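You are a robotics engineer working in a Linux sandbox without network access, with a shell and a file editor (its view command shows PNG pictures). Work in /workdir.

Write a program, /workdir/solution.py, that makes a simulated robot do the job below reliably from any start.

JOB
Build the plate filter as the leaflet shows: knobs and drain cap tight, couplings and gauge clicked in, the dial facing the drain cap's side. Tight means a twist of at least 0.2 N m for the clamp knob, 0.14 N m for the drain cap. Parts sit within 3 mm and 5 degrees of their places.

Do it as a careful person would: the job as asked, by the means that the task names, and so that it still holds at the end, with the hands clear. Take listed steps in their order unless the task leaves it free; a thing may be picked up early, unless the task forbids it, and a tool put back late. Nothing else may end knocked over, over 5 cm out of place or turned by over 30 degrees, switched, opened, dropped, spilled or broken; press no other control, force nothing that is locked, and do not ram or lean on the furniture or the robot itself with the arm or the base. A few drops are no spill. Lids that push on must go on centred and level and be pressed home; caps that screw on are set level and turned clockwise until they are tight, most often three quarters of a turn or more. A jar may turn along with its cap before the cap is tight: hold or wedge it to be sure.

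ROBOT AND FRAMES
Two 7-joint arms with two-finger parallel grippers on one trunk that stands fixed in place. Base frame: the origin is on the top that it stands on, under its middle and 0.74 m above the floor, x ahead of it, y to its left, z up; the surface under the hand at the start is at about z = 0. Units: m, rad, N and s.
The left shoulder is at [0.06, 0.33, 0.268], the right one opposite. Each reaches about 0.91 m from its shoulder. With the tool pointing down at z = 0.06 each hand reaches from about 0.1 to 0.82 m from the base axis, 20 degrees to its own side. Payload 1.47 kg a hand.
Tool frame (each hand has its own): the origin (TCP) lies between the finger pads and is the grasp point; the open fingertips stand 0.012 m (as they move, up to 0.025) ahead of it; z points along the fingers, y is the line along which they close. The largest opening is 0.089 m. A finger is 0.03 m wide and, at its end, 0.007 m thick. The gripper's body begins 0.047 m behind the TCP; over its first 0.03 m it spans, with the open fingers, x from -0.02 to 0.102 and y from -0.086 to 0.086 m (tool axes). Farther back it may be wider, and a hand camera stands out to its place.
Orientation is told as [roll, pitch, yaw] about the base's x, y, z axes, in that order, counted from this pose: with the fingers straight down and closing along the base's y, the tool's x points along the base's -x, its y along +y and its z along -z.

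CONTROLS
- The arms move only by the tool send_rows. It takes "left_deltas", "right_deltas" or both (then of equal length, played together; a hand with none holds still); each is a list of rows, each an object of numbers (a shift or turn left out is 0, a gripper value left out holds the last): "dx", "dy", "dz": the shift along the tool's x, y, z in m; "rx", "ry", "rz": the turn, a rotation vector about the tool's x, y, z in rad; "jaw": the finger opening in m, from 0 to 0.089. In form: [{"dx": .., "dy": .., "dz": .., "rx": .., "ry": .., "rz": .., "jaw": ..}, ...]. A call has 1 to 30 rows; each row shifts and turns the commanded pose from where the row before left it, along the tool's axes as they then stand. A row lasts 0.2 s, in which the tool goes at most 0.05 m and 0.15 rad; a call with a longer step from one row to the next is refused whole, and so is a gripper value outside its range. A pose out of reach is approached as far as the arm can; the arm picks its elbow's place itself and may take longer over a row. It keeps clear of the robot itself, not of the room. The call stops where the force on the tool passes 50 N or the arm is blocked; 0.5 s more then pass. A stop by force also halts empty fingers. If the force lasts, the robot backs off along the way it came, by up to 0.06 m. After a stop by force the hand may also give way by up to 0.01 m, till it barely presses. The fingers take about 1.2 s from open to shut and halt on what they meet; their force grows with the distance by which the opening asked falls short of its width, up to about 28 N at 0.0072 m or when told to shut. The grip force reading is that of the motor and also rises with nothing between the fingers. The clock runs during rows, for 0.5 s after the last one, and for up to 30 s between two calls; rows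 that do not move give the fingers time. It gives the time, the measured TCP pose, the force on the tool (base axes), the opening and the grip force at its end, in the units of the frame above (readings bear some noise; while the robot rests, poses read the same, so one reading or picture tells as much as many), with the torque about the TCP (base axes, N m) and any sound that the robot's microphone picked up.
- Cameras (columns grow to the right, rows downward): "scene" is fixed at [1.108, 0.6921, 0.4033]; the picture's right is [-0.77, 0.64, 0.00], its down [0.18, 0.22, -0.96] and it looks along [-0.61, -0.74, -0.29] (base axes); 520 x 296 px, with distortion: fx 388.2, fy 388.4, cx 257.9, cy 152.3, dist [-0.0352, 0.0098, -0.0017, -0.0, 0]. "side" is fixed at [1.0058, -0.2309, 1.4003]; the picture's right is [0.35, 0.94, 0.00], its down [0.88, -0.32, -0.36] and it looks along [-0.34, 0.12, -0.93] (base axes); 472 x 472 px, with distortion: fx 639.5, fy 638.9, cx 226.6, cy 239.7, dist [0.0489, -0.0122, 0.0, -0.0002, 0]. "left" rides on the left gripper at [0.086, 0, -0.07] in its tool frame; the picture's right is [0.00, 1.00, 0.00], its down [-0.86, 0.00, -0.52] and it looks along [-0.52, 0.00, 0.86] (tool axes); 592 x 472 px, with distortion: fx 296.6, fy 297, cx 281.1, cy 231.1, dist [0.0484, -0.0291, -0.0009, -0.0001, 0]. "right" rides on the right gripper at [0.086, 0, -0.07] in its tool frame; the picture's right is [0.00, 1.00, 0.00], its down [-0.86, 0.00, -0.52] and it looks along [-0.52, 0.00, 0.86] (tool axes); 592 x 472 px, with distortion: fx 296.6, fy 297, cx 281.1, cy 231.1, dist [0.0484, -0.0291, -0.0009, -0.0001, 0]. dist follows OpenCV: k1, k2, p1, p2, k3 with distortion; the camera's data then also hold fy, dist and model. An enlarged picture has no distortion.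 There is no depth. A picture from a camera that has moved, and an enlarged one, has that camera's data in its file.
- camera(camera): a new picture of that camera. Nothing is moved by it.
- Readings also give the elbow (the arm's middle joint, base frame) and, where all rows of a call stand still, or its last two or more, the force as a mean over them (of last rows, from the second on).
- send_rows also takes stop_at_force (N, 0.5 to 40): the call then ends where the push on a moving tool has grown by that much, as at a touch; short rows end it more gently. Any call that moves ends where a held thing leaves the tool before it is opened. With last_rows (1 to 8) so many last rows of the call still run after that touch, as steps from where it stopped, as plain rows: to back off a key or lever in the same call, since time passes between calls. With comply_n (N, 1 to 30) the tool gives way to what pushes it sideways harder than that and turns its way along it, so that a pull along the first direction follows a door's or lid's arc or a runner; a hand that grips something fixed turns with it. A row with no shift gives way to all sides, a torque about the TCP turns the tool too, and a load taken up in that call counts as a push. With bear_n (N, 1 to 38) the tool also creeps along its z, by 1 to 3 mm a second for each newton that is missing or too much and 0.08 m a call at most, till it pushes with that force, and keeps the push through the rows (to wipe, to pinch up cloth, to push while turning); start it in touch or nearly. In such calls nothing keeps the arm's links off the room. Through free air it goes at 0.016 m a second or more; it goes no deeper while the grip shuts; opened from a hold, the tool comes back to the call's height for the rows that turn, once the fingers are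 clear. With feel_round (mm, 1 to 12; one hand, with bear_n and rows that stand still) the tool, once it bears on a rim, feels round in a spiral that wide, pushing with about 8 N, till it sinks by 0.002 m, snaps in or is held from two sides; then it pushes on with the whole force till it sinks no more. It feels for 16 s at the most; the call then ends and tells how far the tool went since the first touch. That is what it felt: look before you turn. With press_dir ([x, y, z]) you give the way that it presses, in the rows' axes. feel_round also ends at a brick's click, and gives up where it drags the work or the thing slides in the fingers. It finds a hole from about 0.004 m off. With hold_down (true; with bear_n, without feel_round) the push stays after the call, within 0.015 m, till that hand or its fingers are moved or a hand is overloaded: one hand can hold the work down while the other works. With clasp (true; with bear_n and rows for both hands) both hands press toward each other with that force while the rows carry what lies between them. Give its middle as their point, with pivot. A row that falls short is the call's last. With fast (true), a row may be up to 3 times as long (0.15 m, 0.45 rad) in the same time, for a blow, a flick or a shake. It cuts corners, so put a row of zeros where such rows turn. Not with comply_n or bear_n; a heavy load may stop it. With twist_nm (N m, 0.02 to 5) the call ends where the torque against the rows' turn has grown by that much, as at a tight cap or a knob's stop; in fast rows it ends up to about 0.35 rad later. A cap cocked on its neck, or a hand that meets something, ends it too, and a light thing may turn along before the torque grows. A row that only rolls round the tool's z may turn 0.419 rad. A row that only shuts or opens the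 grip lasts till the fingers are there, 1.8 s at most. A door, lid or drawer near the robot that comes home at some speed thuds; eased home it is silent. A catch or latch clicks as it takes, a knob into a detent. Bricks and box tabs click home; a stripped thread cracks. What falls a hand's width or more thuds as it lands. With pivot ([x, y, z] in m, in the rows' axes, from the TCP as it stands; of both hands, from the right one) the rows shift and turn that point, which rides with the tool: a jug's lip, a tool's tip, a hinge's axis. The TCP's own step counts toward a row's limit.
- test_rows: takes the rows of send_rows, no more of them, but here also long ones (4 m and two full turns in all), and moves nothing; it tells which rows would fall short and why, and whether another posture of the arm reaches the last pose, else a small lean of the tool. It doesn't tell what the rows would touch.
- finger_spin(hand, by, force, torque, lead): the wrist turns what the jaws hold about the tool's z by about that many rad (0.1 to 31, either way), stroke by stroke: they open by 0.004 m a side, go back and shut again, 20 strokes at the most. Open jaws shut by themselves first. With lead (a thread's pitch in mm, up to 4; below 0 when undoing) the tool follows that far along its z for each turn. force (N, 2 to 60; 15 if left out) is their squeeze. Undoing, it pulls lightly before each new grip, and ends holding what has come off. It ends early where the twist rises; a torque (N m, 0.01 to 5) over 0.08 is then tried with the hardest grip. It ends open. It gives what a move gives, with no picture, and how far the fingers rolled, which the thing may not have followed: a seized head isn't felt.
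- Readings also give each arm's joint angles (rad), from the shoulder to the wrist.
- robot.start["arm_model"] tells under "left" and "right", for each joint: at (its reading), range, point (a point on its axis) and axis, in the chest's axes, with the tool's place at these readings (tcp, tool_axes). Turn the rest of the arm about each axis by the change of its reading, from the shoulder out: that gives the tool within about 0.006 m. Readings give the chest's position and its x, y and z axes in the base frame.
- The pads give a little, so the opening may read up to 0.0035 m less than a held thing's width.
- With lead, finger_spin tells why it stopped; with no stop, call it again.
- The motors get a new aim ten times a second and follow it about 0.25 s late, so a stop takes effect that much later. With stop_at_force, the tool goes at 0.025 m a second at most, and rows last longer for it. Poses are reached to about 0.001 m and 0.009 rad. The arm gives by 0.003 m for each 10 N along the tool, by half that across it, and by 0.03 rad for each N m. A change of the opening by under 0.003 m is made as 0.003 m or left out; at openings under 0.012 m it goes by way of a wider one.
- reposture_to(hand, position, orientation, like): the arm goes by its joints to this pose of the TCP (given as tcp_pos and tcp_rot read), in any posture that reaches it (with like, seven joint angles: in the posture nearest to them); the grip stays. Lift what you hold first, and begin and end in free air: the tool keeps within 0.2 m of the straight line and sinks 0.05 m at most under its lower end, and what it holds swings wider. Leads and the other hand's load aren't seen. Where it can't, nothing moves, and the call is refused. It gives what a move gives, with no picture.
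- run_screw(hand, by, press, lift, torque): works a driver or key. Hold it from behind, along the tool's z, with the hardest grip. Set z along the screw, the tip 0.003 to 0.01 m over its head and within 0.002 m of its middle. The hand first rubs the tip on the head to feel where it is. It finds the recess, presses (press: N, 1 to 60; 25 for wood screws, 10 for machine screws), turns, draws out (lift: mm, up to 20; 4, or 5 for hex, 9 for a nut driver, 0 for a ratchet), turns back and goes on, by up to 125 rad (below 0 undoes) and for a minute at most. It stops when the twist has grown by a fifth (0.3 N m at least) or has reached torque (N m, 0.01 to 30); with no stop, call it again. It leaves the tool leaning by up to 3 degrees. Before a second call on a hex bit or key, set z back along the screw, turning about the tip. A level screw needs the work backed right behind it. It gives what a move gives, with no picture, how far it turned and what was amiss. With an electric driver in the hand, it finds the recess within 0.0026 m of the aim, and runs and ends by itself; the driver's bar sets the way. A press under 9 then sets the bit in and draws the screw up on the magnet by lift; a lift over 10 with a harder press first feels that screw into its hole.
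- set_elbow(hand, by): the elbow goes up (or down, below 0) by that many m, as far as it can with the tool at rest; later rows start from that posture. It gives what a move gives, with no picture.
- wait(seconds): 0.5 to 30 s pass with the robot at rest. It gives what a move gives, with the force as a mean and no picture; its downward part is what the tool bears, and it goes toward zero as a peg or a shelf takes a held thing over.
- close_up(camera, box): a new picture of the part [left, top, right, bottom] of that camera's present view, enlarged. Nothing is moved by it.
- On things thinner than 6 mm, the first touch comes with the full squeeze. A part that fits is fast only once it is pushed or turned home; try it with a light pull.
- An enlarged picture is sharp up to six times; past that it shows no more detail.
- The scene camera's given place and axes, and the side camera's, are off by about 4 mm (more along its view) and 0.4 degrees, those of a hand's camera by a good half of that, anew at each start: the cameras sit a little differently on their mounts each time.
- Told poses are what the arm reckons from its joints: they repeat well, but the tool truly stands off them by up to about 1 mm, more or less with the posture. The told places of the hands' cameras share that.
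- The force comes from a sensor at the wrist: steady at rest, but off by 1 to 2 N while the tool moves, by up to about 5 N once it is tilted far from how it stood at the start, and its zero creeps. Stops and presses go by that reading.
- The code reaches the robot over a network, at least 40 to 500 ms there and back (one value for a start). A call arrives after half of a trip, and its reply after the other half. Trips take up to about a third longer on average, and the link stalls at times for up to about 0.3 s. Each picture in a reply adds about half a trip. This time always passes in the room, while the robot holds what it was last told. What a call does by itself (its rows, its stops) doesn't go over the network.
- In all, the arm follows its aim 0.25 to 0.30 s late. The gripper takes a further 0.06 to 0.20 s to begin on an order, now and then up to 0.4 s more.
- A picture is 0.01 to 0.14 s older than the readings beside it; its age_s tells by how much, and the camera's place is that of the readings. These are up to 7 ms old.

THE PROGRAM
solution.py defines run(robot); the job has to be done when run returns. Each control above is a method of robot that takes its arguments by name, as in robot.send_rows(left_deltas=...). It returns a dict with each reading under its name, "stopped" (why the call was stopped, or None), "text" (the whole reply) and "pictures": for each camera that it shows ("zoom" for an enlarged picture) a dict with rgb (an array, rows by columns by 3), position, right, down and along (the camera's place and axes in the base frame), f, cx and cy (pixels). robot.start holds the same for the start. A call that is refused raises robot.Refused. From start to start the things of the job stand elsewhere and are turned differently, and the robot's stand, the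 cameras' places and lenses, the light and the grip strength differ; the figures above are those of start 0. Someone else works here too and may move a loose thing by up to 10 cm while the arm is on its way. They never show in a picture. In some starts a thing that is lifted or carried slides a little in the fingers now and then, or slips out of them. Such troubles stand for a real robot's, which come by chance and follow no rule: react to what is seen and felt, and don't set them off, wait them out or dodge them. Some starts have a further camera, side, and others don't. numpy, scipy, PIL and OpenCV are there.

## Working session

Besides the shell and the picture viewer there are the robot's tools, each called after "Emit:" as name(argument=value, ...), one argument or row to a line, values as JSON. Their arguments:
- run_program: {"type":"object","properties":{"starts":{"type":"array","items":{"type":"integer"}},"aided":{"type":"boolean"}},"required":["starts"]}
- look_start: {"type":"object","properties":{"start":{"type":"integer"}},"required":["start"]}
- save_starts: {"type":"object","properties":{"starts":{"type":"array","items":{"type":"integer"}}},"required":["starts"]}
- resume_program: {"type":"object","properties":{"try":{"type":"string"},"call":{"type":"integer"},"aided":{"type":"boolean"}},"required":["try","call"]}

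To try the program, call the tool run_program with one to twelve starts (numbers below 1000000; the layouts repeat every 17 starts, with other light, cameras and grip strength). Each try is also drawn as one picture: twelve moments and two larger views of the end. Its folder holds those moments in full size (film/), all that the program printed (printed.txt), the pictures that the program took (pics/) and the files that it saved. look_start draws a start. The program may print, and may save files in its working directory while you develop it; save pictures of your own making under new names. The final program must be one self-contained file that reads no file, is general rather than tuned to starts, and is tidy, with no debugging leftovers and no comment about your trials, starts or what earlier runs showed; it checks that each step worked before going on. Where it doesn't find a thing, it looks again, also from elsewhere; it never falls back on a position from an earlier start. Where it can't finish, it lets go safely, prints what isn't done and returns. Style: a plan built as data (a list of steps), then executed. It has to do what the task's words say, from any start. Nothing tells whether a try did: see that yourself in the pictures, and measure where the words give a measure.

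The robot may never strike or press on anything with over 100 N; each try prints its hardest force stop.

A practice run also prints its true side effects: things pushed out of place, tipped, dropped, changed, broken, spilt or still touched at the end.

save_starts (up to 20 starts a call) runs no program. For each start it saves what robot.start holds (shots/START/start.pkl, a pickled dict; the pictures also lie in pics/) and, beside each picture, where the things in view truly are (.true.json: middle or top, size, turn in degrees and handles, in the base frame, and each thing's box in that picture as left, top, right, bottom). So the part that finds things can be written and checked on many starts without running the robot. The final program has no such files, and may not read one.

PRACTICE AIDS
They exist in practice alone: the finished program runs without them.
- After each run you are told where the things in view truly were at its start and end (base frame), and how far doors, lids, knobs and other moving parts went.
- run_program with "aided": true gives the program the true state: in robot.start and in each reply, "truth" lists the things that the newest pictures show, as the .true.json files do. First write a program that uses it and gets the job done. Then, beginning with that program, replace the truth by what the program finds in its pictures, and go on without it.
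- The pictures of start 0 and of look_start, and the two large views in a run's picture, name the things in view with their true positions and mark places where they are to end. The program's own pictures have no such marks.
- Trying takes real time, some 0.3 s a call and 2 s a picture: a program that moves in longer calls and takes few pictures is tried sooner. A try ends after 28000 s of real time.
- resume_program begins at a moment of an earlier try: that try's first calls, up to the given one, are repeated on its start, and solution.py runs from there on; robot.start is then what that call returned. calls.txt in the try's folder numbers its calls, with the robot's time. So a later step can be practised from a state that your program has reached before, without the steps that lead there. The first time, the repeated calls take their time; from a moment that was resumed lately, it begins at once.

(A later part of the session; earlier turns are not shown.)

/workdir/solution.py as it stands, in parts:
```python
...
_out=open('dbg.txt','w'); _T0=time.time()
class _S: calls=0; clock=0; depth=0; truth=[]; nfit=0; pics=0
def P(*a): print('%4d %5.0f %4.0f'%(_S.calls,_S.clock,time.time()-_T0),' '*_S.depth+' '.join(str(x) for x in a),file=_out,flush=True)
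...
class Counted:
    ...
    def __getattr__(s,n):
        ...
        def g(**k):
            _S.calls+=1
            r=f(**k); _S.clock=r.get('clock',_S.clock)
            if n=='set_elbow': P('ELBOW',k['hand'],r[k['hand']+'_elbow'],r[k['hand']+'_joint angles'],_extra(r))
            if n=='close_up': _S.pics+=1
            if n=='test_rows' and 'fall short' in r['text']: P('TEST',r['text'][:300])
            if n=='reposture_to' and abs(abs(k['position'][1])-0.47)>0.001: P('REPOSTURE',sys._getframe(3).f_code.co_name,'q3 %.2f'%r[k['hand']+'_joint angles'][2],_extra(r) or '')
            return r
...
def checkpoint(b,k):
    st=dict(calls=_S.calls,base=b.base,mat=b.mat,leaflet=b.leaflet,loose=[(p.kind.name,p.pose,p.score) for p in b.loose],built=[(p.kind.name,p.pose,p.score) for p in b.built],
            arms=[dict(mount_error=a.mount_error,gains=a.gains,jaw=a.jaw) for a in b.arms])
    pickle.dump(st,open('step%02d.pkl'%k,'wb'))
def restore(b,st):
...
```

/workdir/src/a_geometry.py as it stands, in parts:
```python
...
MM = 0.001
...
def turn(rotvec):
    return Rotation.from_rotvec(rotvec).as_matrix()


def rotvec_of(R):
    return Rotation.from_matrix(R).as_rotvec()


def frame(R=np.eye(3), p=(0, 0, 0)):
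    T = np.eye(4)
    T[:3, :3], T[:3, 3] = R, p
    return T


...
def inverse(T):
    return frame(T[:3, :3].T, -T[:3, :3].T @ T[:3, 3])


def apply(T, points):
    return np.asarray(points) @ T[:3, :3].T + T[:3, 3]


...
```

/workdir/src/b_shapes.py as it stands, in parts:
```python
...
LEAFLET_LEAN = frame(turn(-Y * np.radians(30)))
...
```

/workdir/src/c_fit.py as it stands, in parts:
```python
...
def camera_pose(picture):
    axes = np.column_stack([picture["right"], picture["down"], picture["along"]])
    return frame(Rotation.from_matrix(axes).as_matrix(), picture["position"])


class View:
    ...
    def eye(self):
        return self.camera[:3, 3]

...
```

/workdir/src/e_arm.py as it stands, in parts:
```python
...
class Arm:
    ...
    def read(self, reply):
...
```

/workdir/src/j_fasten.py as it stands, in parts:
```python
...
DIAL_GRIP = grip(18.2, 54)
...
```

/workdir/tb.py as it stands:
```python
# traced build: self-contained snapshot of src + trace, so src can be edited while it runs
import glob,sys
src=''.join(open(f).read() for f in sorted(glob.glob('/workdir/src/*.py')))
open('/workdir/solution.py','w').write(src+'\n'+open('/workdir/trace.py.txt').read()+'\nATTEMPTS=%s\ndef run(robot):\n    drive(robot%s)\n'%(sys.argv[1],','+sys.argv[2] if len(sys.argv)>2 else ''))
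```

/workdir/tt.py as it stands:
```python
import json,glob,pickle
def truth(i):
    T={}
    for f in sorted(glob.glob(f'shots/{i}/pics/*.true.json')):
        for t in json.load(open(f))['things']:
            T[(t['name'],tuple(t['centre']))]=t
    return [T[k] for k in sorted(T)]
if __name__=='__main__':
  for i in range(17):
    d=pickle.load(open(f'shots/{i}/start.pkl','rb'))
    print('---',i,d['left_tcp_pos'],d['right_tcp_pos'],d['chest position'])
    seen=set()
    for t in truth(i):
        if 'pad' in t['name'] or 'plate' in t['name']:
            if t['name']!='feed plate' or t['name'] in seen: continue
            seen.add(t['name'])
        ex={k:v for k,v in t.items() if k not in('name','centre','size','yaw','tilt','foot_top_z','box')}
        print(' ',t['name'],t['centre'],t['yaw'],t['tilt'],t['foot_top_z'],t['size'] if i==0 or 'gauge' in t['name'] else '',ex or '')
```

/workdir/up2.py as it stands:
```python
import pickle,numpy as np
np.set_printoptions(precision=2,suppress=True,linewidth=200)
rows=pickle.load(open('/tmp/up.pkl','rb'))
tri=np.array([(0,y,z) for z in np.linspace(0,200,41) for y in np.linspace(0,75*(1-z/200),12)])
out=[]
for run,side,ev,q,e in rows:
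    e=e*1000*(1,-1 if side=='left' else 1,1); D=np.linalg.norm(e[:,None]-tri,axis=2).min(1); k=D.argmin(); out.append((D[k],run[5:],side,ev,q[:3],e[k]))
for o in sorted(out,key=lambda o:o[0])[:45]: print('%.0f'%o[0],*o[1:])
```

```bash
cd /workdir
python - <<'EOF'
s=open('/workdir/trace.py.txt').read()
s=s.replace("class _S: calls=0;","class _S: moves=[]; calls=0;")
s=s.replace("""            if n=='close_up': _S.pics+=1""","""            if n in('send_rows','reposture_to'): _S.moves.append((_S.calls,n,k,{h:r[h+'_joint angles'] for h in('left','right')},r['clock']))
            if n=='close_up': _S.pics+=1""")
s=s.replace("""    pickle.dump(st,open('step%02d.pkl'%k,'wb'))""","""    pickle.dump(st,open('step%02d.pkl'%k,'wb')); pickle.dump(_S.moves,open('moves.pkl','wb'))""")
open('/workdir/trace.py.txt','w').write(s)
EOF
python tb.py 2 '[0,1,2,17]'
```

```text
(no output)
```

Emit:
run_program(
  starts=[12,16],
  aided=true,
)

```text
start 12: the program ran to its end; ended at 261 s after 178 calls; force stops 0; side effects: none; picture: runs/035_start12/film.png
truly, at the start (base frame, m): feed plate middle [0.535, -0.07, 0.021], turned 90.0 degrees; coarse pad middle [0.645, 0.43, 0.019], turned 90.0 degrees; drain plate middle [0.635, -0.215, 0.021], turned 90.0 degrees; coarse pad middle [0.565, 0.27, 0.019], turned 90.0 degrees; feed plate middle [0.435, -0.215, 0.021], turned 90.0 degrees; fine pad middle [0.645, 0.27, 0.019], turned 90.0 degrees; drain plate middle [0.635, -0.07, 0.021], turned 90.0 degrees; fine pad middle [0.565, 0.35, 0.019], turned 90.0 degrees; feed plate middle [0.535, -0.215, 0.021], turned 90.0 degrees; fine pad middle [0.645, 0.35, 0.019], turned 90.0 degrees; filter head middle [0.398, -0.02, 0.027], turned -76.0 degrees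; clamp knob middle [0.378, 0.107, 0.023], turned -170.0 degrees; clamp knob middle [0.681, 0.191, 0.023], turned 163.0 degrees; inlet coupling middle [0.434, 0.248, 0.018], turned -87.0 degrees; outlet coupling middle [0.636, 0.157, 0.018], turned -71.0 degrees; drain cap middle [0.519, 0.416, 0.017], turned 12.0 degrees
truly, at the end (base frame, m): feed plate middle [0.5, 0.12, 0.044], turned 90.0 degrees; coarse pad middle [0.645, 0.43, 0.019], turned 90.0 degrees; drain plate middle [0.635, -0.215, 0.021], turned 90.0 degrees; coarse pad middle [0.5, 0.12, 0.049], turned 76.0 degrees; feed plate middle [0.435, -0.215, 0.021], turned 90.0 degrees; fine pad middle [0.645, 0.27, 0.019], turned 90.0 degrees; drain plate middle [0.635, -0.07, 0.021], turned 90.0 degrees; fine pad middle [0.565, 0.35, 0.019], turned 90.0 degrees; feed plate middle [0.535, -0.215, 0.021], turned 90.0 degrees; fine pad middle [0.645, 0.35, 0.019], turned 90.0 degrees; filter head middle [0.398, -0.02, 0.027], turned -77.0 degrees; clamp knob middle [0.378, 0.107, 0.023], turned -170.0 degrees; clamp knob middle [0.681, 0.191, 0.023], turned 163.0 degrees; inlet coupling middle [0.564, 0.056, 0.061], turned -102.0 degrees; outlet coupling middle [0.636, 0.154, 0.018], turned -86.0 degrees; drain cap middle [0.519, 0.416, 0.017], turned 12.0 degrees
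DONE

start 16: the program ran to its end; ended at 275 s after 228 calls; force stops 0; side effects: none; picture: runs/035_start16/film.png
truly, at the start (base frame, m): feed plate middle [0.535, -0.17, 0.021], turned 90.0 degrees; coarse pad middle [0.645, 0.33, 0.019], turned 90.0 degrees; drain plate middle [0.635, -0.315, 0.021], turned 90.0 degrees; coarse pad middle [0.565, 0.17, 0.019], turned 90.0 degrees; feed plate middle [0.435, -0.315, 0.021], turned 90.0 degrees; fine pad middle [0.645, 0.17, 0.019], turned 90.0 degrees; drain plate middle [0.635, -0.17, 0.021], turned 90.0 degrees; fine pad middle [0.565, 0.25, 0.019], turned 90.0 degrees; feed plate middle [0.535, -0.315, 0.021], turned 90.0 degrees; fine pad middle [0.645, 0.25, 0.019], turned 90.0 degrees; filter head middle [0.392, -0.181, 0.027], turned -94.0 degrees; clamp knob middle [0.373, 0.123, 0.023], turned 160.0 degrees; clamp knob middle [0.46, 0.145, 0.023], turned 43.0 degrees; inlet coupling middle [0.438, 0.232, 0.018], turned -53.0 degrees; outlet coupling middle [0.406, -0.011, 0.018], turned 64.0 degrees; drain cap middle [0.552, 0.374, 0.017], turned 44.0 degrees
truly, at the end (base frame, m): feed plate middle [0.535, -0.17, 0.021], turned 90.0 degrees; coarse pad middle [0.645, 0.33, 0.019], turned 90.0 degrees; drain plate middle [0.635, -0.315, 0.021], turned 90.0 degrees; coarse pad middle [0.5, 0.019, 0.049], turned 0.0 degrees; feed plate middle [0.435, -0.315, 0.021], turned 90.0 degrees; fine pad middle [0.645, 0.17, 0.019], turned 90.0 degrees; drain plate middle [0.635, -0.17, 0.021], turned 90.0 degrees; fine pad middle [0.565, 0.25, 0.019], turned 90.0 degrees; feed plate middle [0.5, 0.02, 0.044], turned 90.0 degrees; fine pad middle [0.645, 0.25, 0.019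], turned 90.0 degrees; filter head middle [0.392, -0.181, 0.027], turned -94.0 degrees; clamp knob middle [0.373, 0.123, 0.023], turned 160.0 degrees; clamp knob middle [0.46, 0.145, 0.023], turned 43.0 degrees; inlet coupling middle [0.565, -0.041, 0.06], turned 69.0 degrees; outlet coupling middle [0.406, -0.011, 0.018], turned 64.0 degrees; drain cap middle [0.552, 0.374, 0.017], turned 44.0 degrees
DONE
```

```bash
cd /workdir && cat > drift.py <<'EOF'
import pickle,numpy as np,sys
exec(open('/workdir/src/a_geometry.py').read())
np.set_printoptions(precision=3,suppress=True,linewidth=200)
d=pickle.load(open('/workdir/shots/0/start.pkl','rb'))
def fkj(side,q):
    m=d['arm_model'][side]; T=np.eye(4); P=[];A=[]
    for k in range(7):
        p,a=np.array(m['point'][k]),np.array(m['axis'][k]); P.append(apply(T,p)); A.append(T[:3,:3]@a)
        R=turn(a*(q[k]-m['at'][k])); T=T@frame(R,p-R@p)
    T=T@frame(np.array(m['tool_axes']).T,m['tcp']); P,A=np.array(P),np.array(A)
    return T,np.hstack([np.cross(A,T[:3,3]-P),A]).T
cases=[]
for run in sys.argv[1:]:
    mv=pickle.load(open(f'runs/{run}/moves.pkl','rb'))
    for a,b in zip(mv,mv[1:]):
        if b[1]!='send_rows' or len(b[2])>1: continue
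        (key,rows),=b[2].items(); side=key[:-7]
        cases.append((b[0],side,rows,np.array(a[3][side]),np.array(b[3][side])))
def follow(side,q,rows,W=np.ones(7),sub=1):
    T=fkj(side,q)[0]; q=q.copy(); ns=[]
    for r in rows:
        v=[r.get(k,0) for k in('dx','dy','dz','rx','ry','rz')]; T=T@frame(turn(v[3:]),v[:3])
        for it in range(3):
            C,J=fkj(side,q); e=np.r_[T[:3,3]-C[:3,3],rotvec_of(T[:3,:3]@C[:3,:3].T)]
            Jw=J/W; q=q+(Jw.T@np.linalg.solve(Jw@Jw.T+1e-6*np.eye(6),e))/W
    return q
if __name__=='__main__':
  for n,side,rows,q0,q1 in cases:
    if len(rows)<6: continue
    q=follow(side,q0,rows); print(n,side[0],len(rows),q0[:3],'true',q1[:3],'pred',q[:3],'err3 %.2f'%(q[2]-q1[2]),q0[3:],q1[3:])
EOF
python drift.py 035_start12 035_start16 | head -70
```

```text
2 l 24 [ 1.21  -0.675 -0.745] true [ 0.82  -0.103 -0.096] pred [ 0.861 -0.105 -0.137] err3 -0.04 [ 2.135 -0.44   1.541 -2.543] [ 1.998 -0.286  0.998  0.85 ]
7 l 13 [ 0.82  -0.103 -0.096] true [ 0.613  0.176 -0.218] pred [ 0.65   0.179 -0.257] err3 -0.04 [ 1.998 -0.286  0.998  0.85 ] [ 1.723  0.141  1.257 -1.25 ]
8 l 9 [ 0.613  0.176 -0.218] true [ 0.365  0.504 -0.166] pred [ 0.335  0.5   -0.125] err3 0.04 [ 1.723  0.141  1.257 -1.25 ] [ 1.335  0.283  1.595 -2.545]
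11 l 9 [ 0.365  0.504 -0.166] true [ 0.668  0.131 -0.244] pred [ 0.704  0.131 -0.282] err3 -0.04 [ 1.335  0.283  1.595 -2.545] [ 1.852  0.033  1.162 -1.203]
17 l 10 [ 0.501  0.026 -0.337] true [ 0.489 -0.291 -0.068] pred [ 0.444 -0.295 -0.023] err3 0.04 [ 2.039  0.408  1.07  -1.649] [ 2.452 -0.033  0.634  0.024]
20 l 10 [ 0.489 -0.291 -0.068] true [ 0.407  0.122 -0.005] pred [ 0.414  0.13  -0.013] err3 -0.01 [ 2.452 -0.033  0.634  0.024] [1.859 0.    1.155 1.183]
26 l 9 [0.569 0.03  0.103] true [0.52  0.309 0.   ] pred [ 0.521  0.305 -0.003] err3 -0.00 [ 2.032 -0.403  1.073  1.649] [ 1.599 -0.138  1.388  2.44 ]
31 l 13 [0.592 0.499 0.003] true [0.29  0.278 0.239] pred [0.28  0.279 0.251] err3 0.01 [ 1.337 -0.213  1.585  2.503] [ 1.623 -0.044  1.299  0.752]
32 l 13 [0.29  0.278 0.239] true [0.045 0.113 0.374] pred [0.037 0.112 0.379] err3 0.01 [ 1.623 -0.044  1.299  0.752] [ 1.848  0.29   1.077 -1.154]
54 l 9 [-0.532  0.38  -0.12 ] true [-0.485 -0.576  0.009] pred [-0.482 -0.577  0.001] err3 -0.01 [ 1.417  0.323  1.566 -2.26 ] [ 2.157  0.003  1.559 -1.079]
56 r 15 [-0.248 -0.581 -0.155] true [0.417 0.73  0.609] pred [0.383 0.746 0.677] err3 0.07 [ 2.147 -0.087  1.574 -0.979] [ 1.063 -0.393  1.454  1.368]
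65 r 10 [ 1.159  0.489 -0.239] true [ 0.813  0.154 -0.04 ] pred [ 0.83   0.155 -0.057] err3 -0.02 [ 1.436 -0.255  1.169  1.468] [ 1.963  0.012  0.674 -0.009]
68 r 10 [ 0.813  0.154 -0.04 ] true [0.709 0.656 0.133] pred [0.721 0.656 0.113] err3 -0.02 [ 1.963  0.012  0.674 -0.009] [ 1.089 -0.084  1.401 -1.145]
74 r 6 [0.433 0.483 0.182] true [0.155 0.002 0.009] pred [ 0.165  0.005 -0.004] err3 -0.01 [ 1.436  0.286  1.175 -1.487] [ 1.953  0.379  1.152 -1.552]
83 r 9 [ 0.012 -0.003 -0.131] true [-0.272 -0.592 -0.141] pred [-0.274 -0.589 -0.142] err3 -0.00 [ 1.941  0.367  1.265 -1.808] [ 2.159 -0.077  1.564 -0.988]
85 l 13 [-0.483 -0.574  0.005] true [0.061 0.182 0.719] pred [0.029 0.184 0.753] err3 0.03 [ 2.154  0.003  1.562 -1.08 ] [ 1.986 -0.424  0.997 -1.243]
92 l 9 [ 0.955  0.49  -0.126] true [ 0.808  0.578 -0.175] pred [ 0.831  0.578 -0.202] err3 -0.03 [ 1.62  -0.283  0.991 -1.621] [ 1.607  0.115  0.967 -0.972]
102 l 11 [ 0.833  0.688 -0.169] true [ 0.714  0.136 -0.278] pred [ 0.73   0.134 -0.292] err3 -0.01 [ 1.543  0.145  0.92  -0.956] [ 2.077  0.051  0.935 -1.154]
118 l 7 [ 0.712  0.15  -0.325] true [ 0.63   0.054 -0.365] pred [ 0.648  0.057 -0.385] err3 -0.02 [ 2.155  0.058  0.85  -1.211] [ 2.238 -0.372  0.74  -1.812]
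121 l 9 [ 0.63   0.054 -0.365] true [ 0.527  0.281 -0.478] pred [ 0.496  0.269 -0.444] err3 0.03 [ 2.238 -0.372  0.74  -1.812] [ 2.089  0.171  0.815 -1.342]
130 l 11 [ 0.506  0.375 -0.405] true [ 0.747  0.257 -0.314] pred [ 0.729  0.253 -0.294] err3 0.02 [ 2.073  0.225  0.737 -1.353] [ 2.15   0.122  0.75  -1.22 ]
148 l 9 [ 0.576 -0.15  -0.429] true [ 0.581  0.096 -0.337] pred [ 0.597  0.094 -0.355] err3 -0.02 [ 2.574 -0.094  0.707 -1.223] [ 2.257 -0.021  1.093 -0.145]
158 l 10 [ 0.618  0.197 -0.382] true [ 0.777  0.11  -0.236] pred [ 0.799  0.102 -0.261] err3 -0.03 [ 2.279  0.051  0.96  -0.194] [ 2.068 -0.403  1.196  0.819]
159 l 6 [ 0.777  0.11  -0.236] true [ 0.979  0.396 -0.222] pred [ 0.984  0.394 -0.227] err3 -0.00 [ 2.068 -0.403  1.196  0.819] [ 1.822 -0.726  1.358  1.644]
160 l 10 [ 0.979  0.396 -0.222] true [ 1.161  1.016 -0.337] pred [ 1.137  1.006 -0.301] err3 0.04 [ 1.822 -0.726  1.358  1.644] [ 1.386 -0.867  1.508  2.342]
3 r 19 [ 0.798 -0.271 -0.136] true [-0.037 -0.611 -0.297] pred [-0.03  -0.611 -0.301] err3 -0.00 [ 2.026 -0.037  1.384 -2.468] [ 2.149 -0.168  1.583 -0.883]
4 l 24 [ 1.34  -0.545 -0.768] true [ 0.93  -0.103 -0.206] pred [ 0.989 -0.109 -0.261] err3 -0.06 [ 2.086 -0.37   1.471 -2.456] [ 1.997 -0.295  0.998  0.848]
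9 l 13 [ 0.93  -0.103 -0.206] true [ 0.787  0.3   -0.297] pred [ 0.74   0.303 -0.243] err3 0.05 [ 1.997 -0.295  0.998  0.848] [ 1.555  0.154  1.311 -1.173]
10 l 10 [ 0.787  0.3   -0.297] true [ 0.445  0.745 -0.035] pred [ 0.465  0.754 -0.076] err3 -0.04 [ 1.555  0.154  1.311 -1.173] [ 0.942  0.241  1.726 -2.473]
13 l 9 [ 0.445  0.745 -0.035] true [ 0.829  0.309 -0.26 ] pred [ 0.814  0.304 -0.242] err3 0.02 [ 0.942  0.241  1.726 -2.473] [ 1.621  0.084  1.22  -1.241]
19 l 10 [ 0.611  0.194 -0.271] true [ 0.73  -0.12  -0.136] pred [ 0.761 -0.123 -0.167] err3 -0.03 [ 1.836  0.45   1.11  -1.649] [ 2.285 -0.026  0.627  0.017]
22 l 10 [ 0.73  -0.12  -0.136] true [ 0.796  0.316 -0.26 ] pred [ 0.724  0.305 -0.174] err3 0.09 [ 2.285 -0.026  0.627  0.017] [1.613 0.087 1.229 1.129]
28 l 9 [ 1.04   0.194 -0.239] true [ 0.925  0.522 -0.339] pred [ 0.937  0.52  -0.357] err3 -0.02 [ 1.841 -0.342  1.08   1.576] [1.314 0.021 1.471 2.321]
48 l 13 [ 0.644 -0.009 -0.569] true [ 0.794 -0.756 -0.717] pred [ 0.735 -0.715 -0.693] err3 0.02 [ 1.95  -0.374  1.25   1.768] [ 2.135 -0.546  1.635  0.108]
52 r 12 [-0.035 -0.611 -0.297] true [0.281 0.412 0.447] pred [0.241 0.409 0.495] err3 0.05 [ 2.15  -0.169  1.583 -0.885] [ 1.506 -0.182  1.271  1.302]
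59 r 10 [0.49  0.272 0.433] true [ 0.237 -0.061  0.408] pred [ 0.224 -0.065  0.42 ] err3 0.01 [ 1.749 -0.511  1.15   1.676] [ 2.217  0.044  0.628 -0.03 ]
62 r 10 [ 0.237 -0.061  0.408] true [0.286 0.412 0.482] pred [0.28  0.407 0.481] err3 -0.00 [ 2.217  0.044  0.628 -0.03 ] [ 1.513 -0.199  1.265 -1.059]
72 r 9 [ 0.595  0.255 -0.187] true [ 0.572  0.588 -0.021] pred [ 0.593  0.585 -0.05 ] err3 -0.03 [ 1.751  0.438  1.126 -1.623] [ 1.175  0.145  1.529 -2.409]
75 r 11 [ 0.572  0.588 -0.021] true [ 0.489  0.01  -0.26 ] pred [ 0.475  0.007 -0.246] err3 0.01 [ 1.175  0.145  1.529 -2.409] [ 1.95   0.377  1.129 -1.496]
87 r 7 [ 0.182  0.049 -0.522] true [ 0.56   0.227 -0.295] pred [ 0.504  0.226 -0.23 ] err3 0.06 [ 1.873  0.358  1.361 -2.011] [ 1.859  0.473  1.018 -1.538]
100 r 9 [ 0.206  0.197 -0.464] true [ 0.017 -0.616 -0.332] pred [ 0.013 -0.62  -0.328] err3 0.00 [ 1.876  0.456  1.218 -2.014] [ 2.142 -0.188  1.592 -0.857]
102 l 10 [-0.197 -0.588 -0.188] true [0.216 0.208 0.028] pred [0.22  0.209 0.029] err3 0.00 [ 2.152 -0.108  1.569 -0.958] [ 1.876  0.4    1.007 -1.534]
119 l 9 [-0.325  0.421 -0.229] true [-0.3   -0.579 -0.117] pred [-0.28  -0.582 -0.136] err3 -0.02 [ 1.312  0.396  1.606 -2.136] [ 2.154 -0.068  1.562 -0.995]
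121 r 9 [ 0.017 -0.616 -0.332] true [ 0.183  0.354 -0.113] pred [ 0.19   0.36  -0.122] err3 -0.01 [ 2.143 -0.188  1.592 -0.857] [ 1.888 -0.089  1.173 -0.38 ]
124 r 9 [ 0.183  0.354 -0.113] true [-0.028  0.173 -0.003] pred [-0.023  0.171 -0.009] err3 -0.01 [ 1.888 -0.089  1.173 -0.38 ] [ 2.189  0.002  0.78  -1.581]
133 r 14 [0.007 0.262 0.024] true [0.414 0.384 0.295] pred [0.419 0.38  0.29 ] err3 -0.00 [ 2.215 -0.009  0.665 -1.501] [ 1.749 -0.127  1.028 -0.782]
150 r 13 [0.405 0.356 0.251] true [-0.106 -0.6   -0.257] pred [-0.112 -0.605 -0.249] err3 0.01 [ 1.876 -0.108  0.922 -0.82 ] [ 2.159 -0.141  1.567 -0.923]
153 l 12 [-0.3   -0.579 -0.117] true [0.182 0.26  0.325] pred [0.155 0.267 0.355] err3 0.03 [ 2.154 -0.068  1.562 -0.995] [ 1.953 -0.468  0.986 -1.337]
157 l 9 [0.182 0.26  0.325] true [0.065 0.291 0.218] pred [0.065 0.293 0.217] err3 -0.00 [ 1.953 -0.468  0.986 -1.337] [ 2.047 -0.08   0.81  -0.726]
160 l 8 [0.065 0.291 0.218] true [0.253 0.398 0.061] pred [0.25  0.397 0.064] err3 0.00 [ 2.047 -0.08   0.81  -0.726] [ 1.984 -0.035  0.756  0.335]
168 l 19 [0.251 0.405 0.061] true [0.316 0.41  0.323] pred [0.324 0.409 0.317] err3 -0.01 [ 1.99  -0.035  0.745  0.332] [ 1.934 -0.166  0.822 -0.867]
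186 l 9 [ 0.215 -0.01   0.257] true [ 0.11  -0.017  0.099] pred [ 0.112 -0.019  0.098] err3 -0.00 [ 2.241 -0.276  1.098 -0.836] [ 2.438  0.     0.724 -2.292]
196 l 11 [0.213 0.237 0.161] true [0.384 0.197 0.271] pred [0.391 0.199 0.264] err3 -0.01 [ 2.206 -0.253  1.031 -1.95 ] [ 2.323 -0.084  0.646 -1.114]
203 l 12 [0.37  0.159 0.283] true [0.454 0.007 0.232] pred [0.464 0.009 0.221] err3 -0.01 [ 2.328 -0.052  0.674 -1.141] [ 2.41  -0.003  0.724  0.429]
206 l 9 [0.454 0.007 0.232] true [0.384 0.133 0.159] pred [0.388 0.126 0.155] err3 -0.00 [ 2.41  -0.003  0.724  0.429] [2.244 0.349 0.876 1.098]
209 l 11 [0.384 0.133 0.159] true [0.312 0.161 0.136] pred [0.318 0.16  0.134] err3 -0.00 [2.244 0.349 0.876 1.098] [2.4   0.885 0.7   1.038]
214 l 17 [0.312 0.173 0.14 ] true [0.215 0.239 0.138] pred [0.231 0.237 0.121] err3 -0.02 [2.4   0.895 0.688 1.026] [ 2.051  0.984  1.    -0.611]
215 l 15 [0.215 0.239 0.138] true [0.12  0.714 0.244] pred [0.095 0.718 0.274] err3 0.03 [ 2.051  0.984  1.    -0.611] [ 1.733  1.171  0.986 -2.285]
```

```bash
cd /workdir && grep -H " leaflet (" runs/03*/dbg.txt | sed 's/runs.//; s/.dbg.txt:.*leaflet//' | sort -t t -k3 -n | column -c 200; cat dev.py | head -60; python - <<'EOF'
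exec(open('/workdir/dev.py').read())
import json
ims=[]
for s in (13,12,5,3,2,9):
    st=pickle.load(open(f'runs/034_start{s}/step05.pkl','rb')); L=st['leaflet']@LEAFLET_LEAN
    j=json.load(open(f'runs/034_start{s}/pics/000_scene.json')); im=cv2.imread(f'runs/034_start{s}/pics/000_scene.png')
    im=cv2.resize(im,None,fx=3,fy=3,interpolation=cv2.INTER_CUBIC)
    C=camera_pose(j); K=np.array([[j['f'],0,j['cx']],[0,j.get('fy',j['f']),j['cy']],[0,0,1]])
    def pr(p): return (cv2.projectPoints(apply(inverse(C),p),np.zeros(3),np.zeros(3),K,np.array(j.get('dist',[0]*5),float))[0][:,0]+.5)*3-.5
    q=pr(apply(L,[(0,-.21,0),(0,.21,0),(0,.21,.297),(0,-.21,.297)])); cv2.polylines(im,[np.rint(q).astype(np.int32)],True,(0,0,255),1)
    b=pr(apply(st['base'],np.array([(-37.6,-83.5,21),(85.4,-83.5,21),(85.4,83.5,21),(-37.6,83.5,21)])*MM)); cv2.polylines(im,[np.rint(b).astype(np.int32)],True,(0,0,255),1)
    x0=int(np.clip(q[:,0].max()-700,0,im.shape[1]-800)); y0=int(np.clip(q[:,1].min()-50,0,im.shape[0]-500)); ims.append(im[y0:y0+500,x0:x0+800])
cv2.imwrite('/tmp/m.png',np.vstack([np.hstack(ims[k:k+2]) for k in (0,2,4)]))
EOF
```

```text
import pickle,sys,time,glob,os
for f in sorted(glob.glob('/workdir/src/*.py')): exec(compile(open(f).read(),f,'exec'))
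from xl import rpy
from PIL import Image
from tt import truth
TN={'feed plate':'feed plate','drain plate':'drain plate','coarse pad':'coarse pad','fine pad':'fine pad','filter head':'head','clamp knob':'knob','drain cap':'drain cap','inlet coupling':'red coupling','outlet coupling':'blue coupling'}
def draw(v,things,scale=1):
    im=cv2.resize(v.rgb,None,fx=scale,fy=scale).copy()
    for shape,pose in things:
        m=EdgeMatch(shape,pose,v,0.001)
        if m.count:
            px,_=v.project(apply(pose,m.points)); vote=m.pull(pose,0.0003)[2]
            for p,w in zip(px,vote): cv2.circle(im,tuple(int(round(x)) for x in (p+0.5)*scale-0.5),1,(0,255,255) if w>0.4 else (255,0,255),-1)
    return im
def sheet(ims,out,cols=3,scale=1):
    h=max(i.shape[0] for i in ims);w=max(i.shape[1] for i in ims)
    W=Image.new('RGB',(w*cols,h*((len(ims)+cols-1)//cols)))
    for k,i in enumerate(ims): W.paste(Image.fromarray(i),((k%cols)*w,(k//cols)*h))
    W.resize((int(W.size[0]*scale),int(W.size[1]*scale)),Image.LANCZOS).save(out)
def compare(parts,T,verbose=True):
    used=set();bad=[];out=[]
    for t in T:
        c=[p for p in parts if p.kind.name==TN[t['name']]]
        cen=lambda p: apply(p.pose,(p.kind.shape.skin.min(0)+p.kind.shape.skin.max(0))/2)
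        p=min(c,key=lambda p:np.linalg.norm(cen(p)-t['centre']),default=None)
        if p is None or np.linalg.norm(cen(p)-t['centre'])>0.012: bad.append(('MISS',t['name'],t['centre'])); continue
        used.add(id(p)); tilt=np.degrees(np.arccos(np.clip(p.pose[2,2],-1,1)))
        e=np.linalg.norm(cen(p)-t['centre'])*1000
        out.append('%s %.2f e%.0f t%+.0f'%(p.kind.name[:6],p.score,e,tilt-t['tilt']))
    for p in parts:
        if id(p) not in used: bad.append(('extra',p.kind.name,p.middle.round(3).tolist(),round(p.score,2),round(np.degrees(np.arccos(np.clip(p.pose[2,2],-1,1))))))
    if verbose: print('  ','; '.join(out))
    print('  ',bad)
def load_stock(f):
    ds,base,lf=pickle.load(open(f,'rb')); V=[]
    for d in ds:
        v=View.__new__(View); vars(v).update(d); v.tones=cv2.GaussianBlur(np.sqrt(v.rgb.astype(np.float32)+4),(0,0),0.9); v.in_the_way=[(BASE,base)]; V.append(v)
    return V,base,lf
COL=dict(green=(0,120,0),orange=(255,128,0),brown=(130,80,30),yellow=(255,255,0),red=(255,0,0),blue=(0,0,255),white=(255,255,255),steel=(170,170,170),grey=(90,90,90),black=(0,0,0))
def labels(v):
    colour_mask(v,('red',)); return np.array([COL[n] for n in COLOUR_NAMES],np.uint8)[v.labels]
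import json
def pic_view(run,n,side,state=None,opening=0.089):
    d=json.load(open(f'/workdir/runs/{run}/pics/{n:03d}_zoom.json')); d['rgb']=np.array(Image.open(f'/workdir/runs/{run}/pics/{n:03d}_zoom.png').convert('RGB'))
    st=pickle.load(open(state or sorted(glob.glob(f'/workdir/runs/{run}/step*.pkl'))[-1],'rb')); a=st['arms'][side=='right']
    Rc=np.column_stack([d['right'],d['down'],d['along']]); M=np.column_stack([[0,1,0],[-0.856,0,-0.517],[-0.517,0,0.856]])
    R=Rotation.from_matrix(Rc@M.T).as_matrix()
    return View(d,a['mount_error'],frame(R,np.array(d['position'])-R@CAMERA),opening,a['gains'])bash: column: command not found
```

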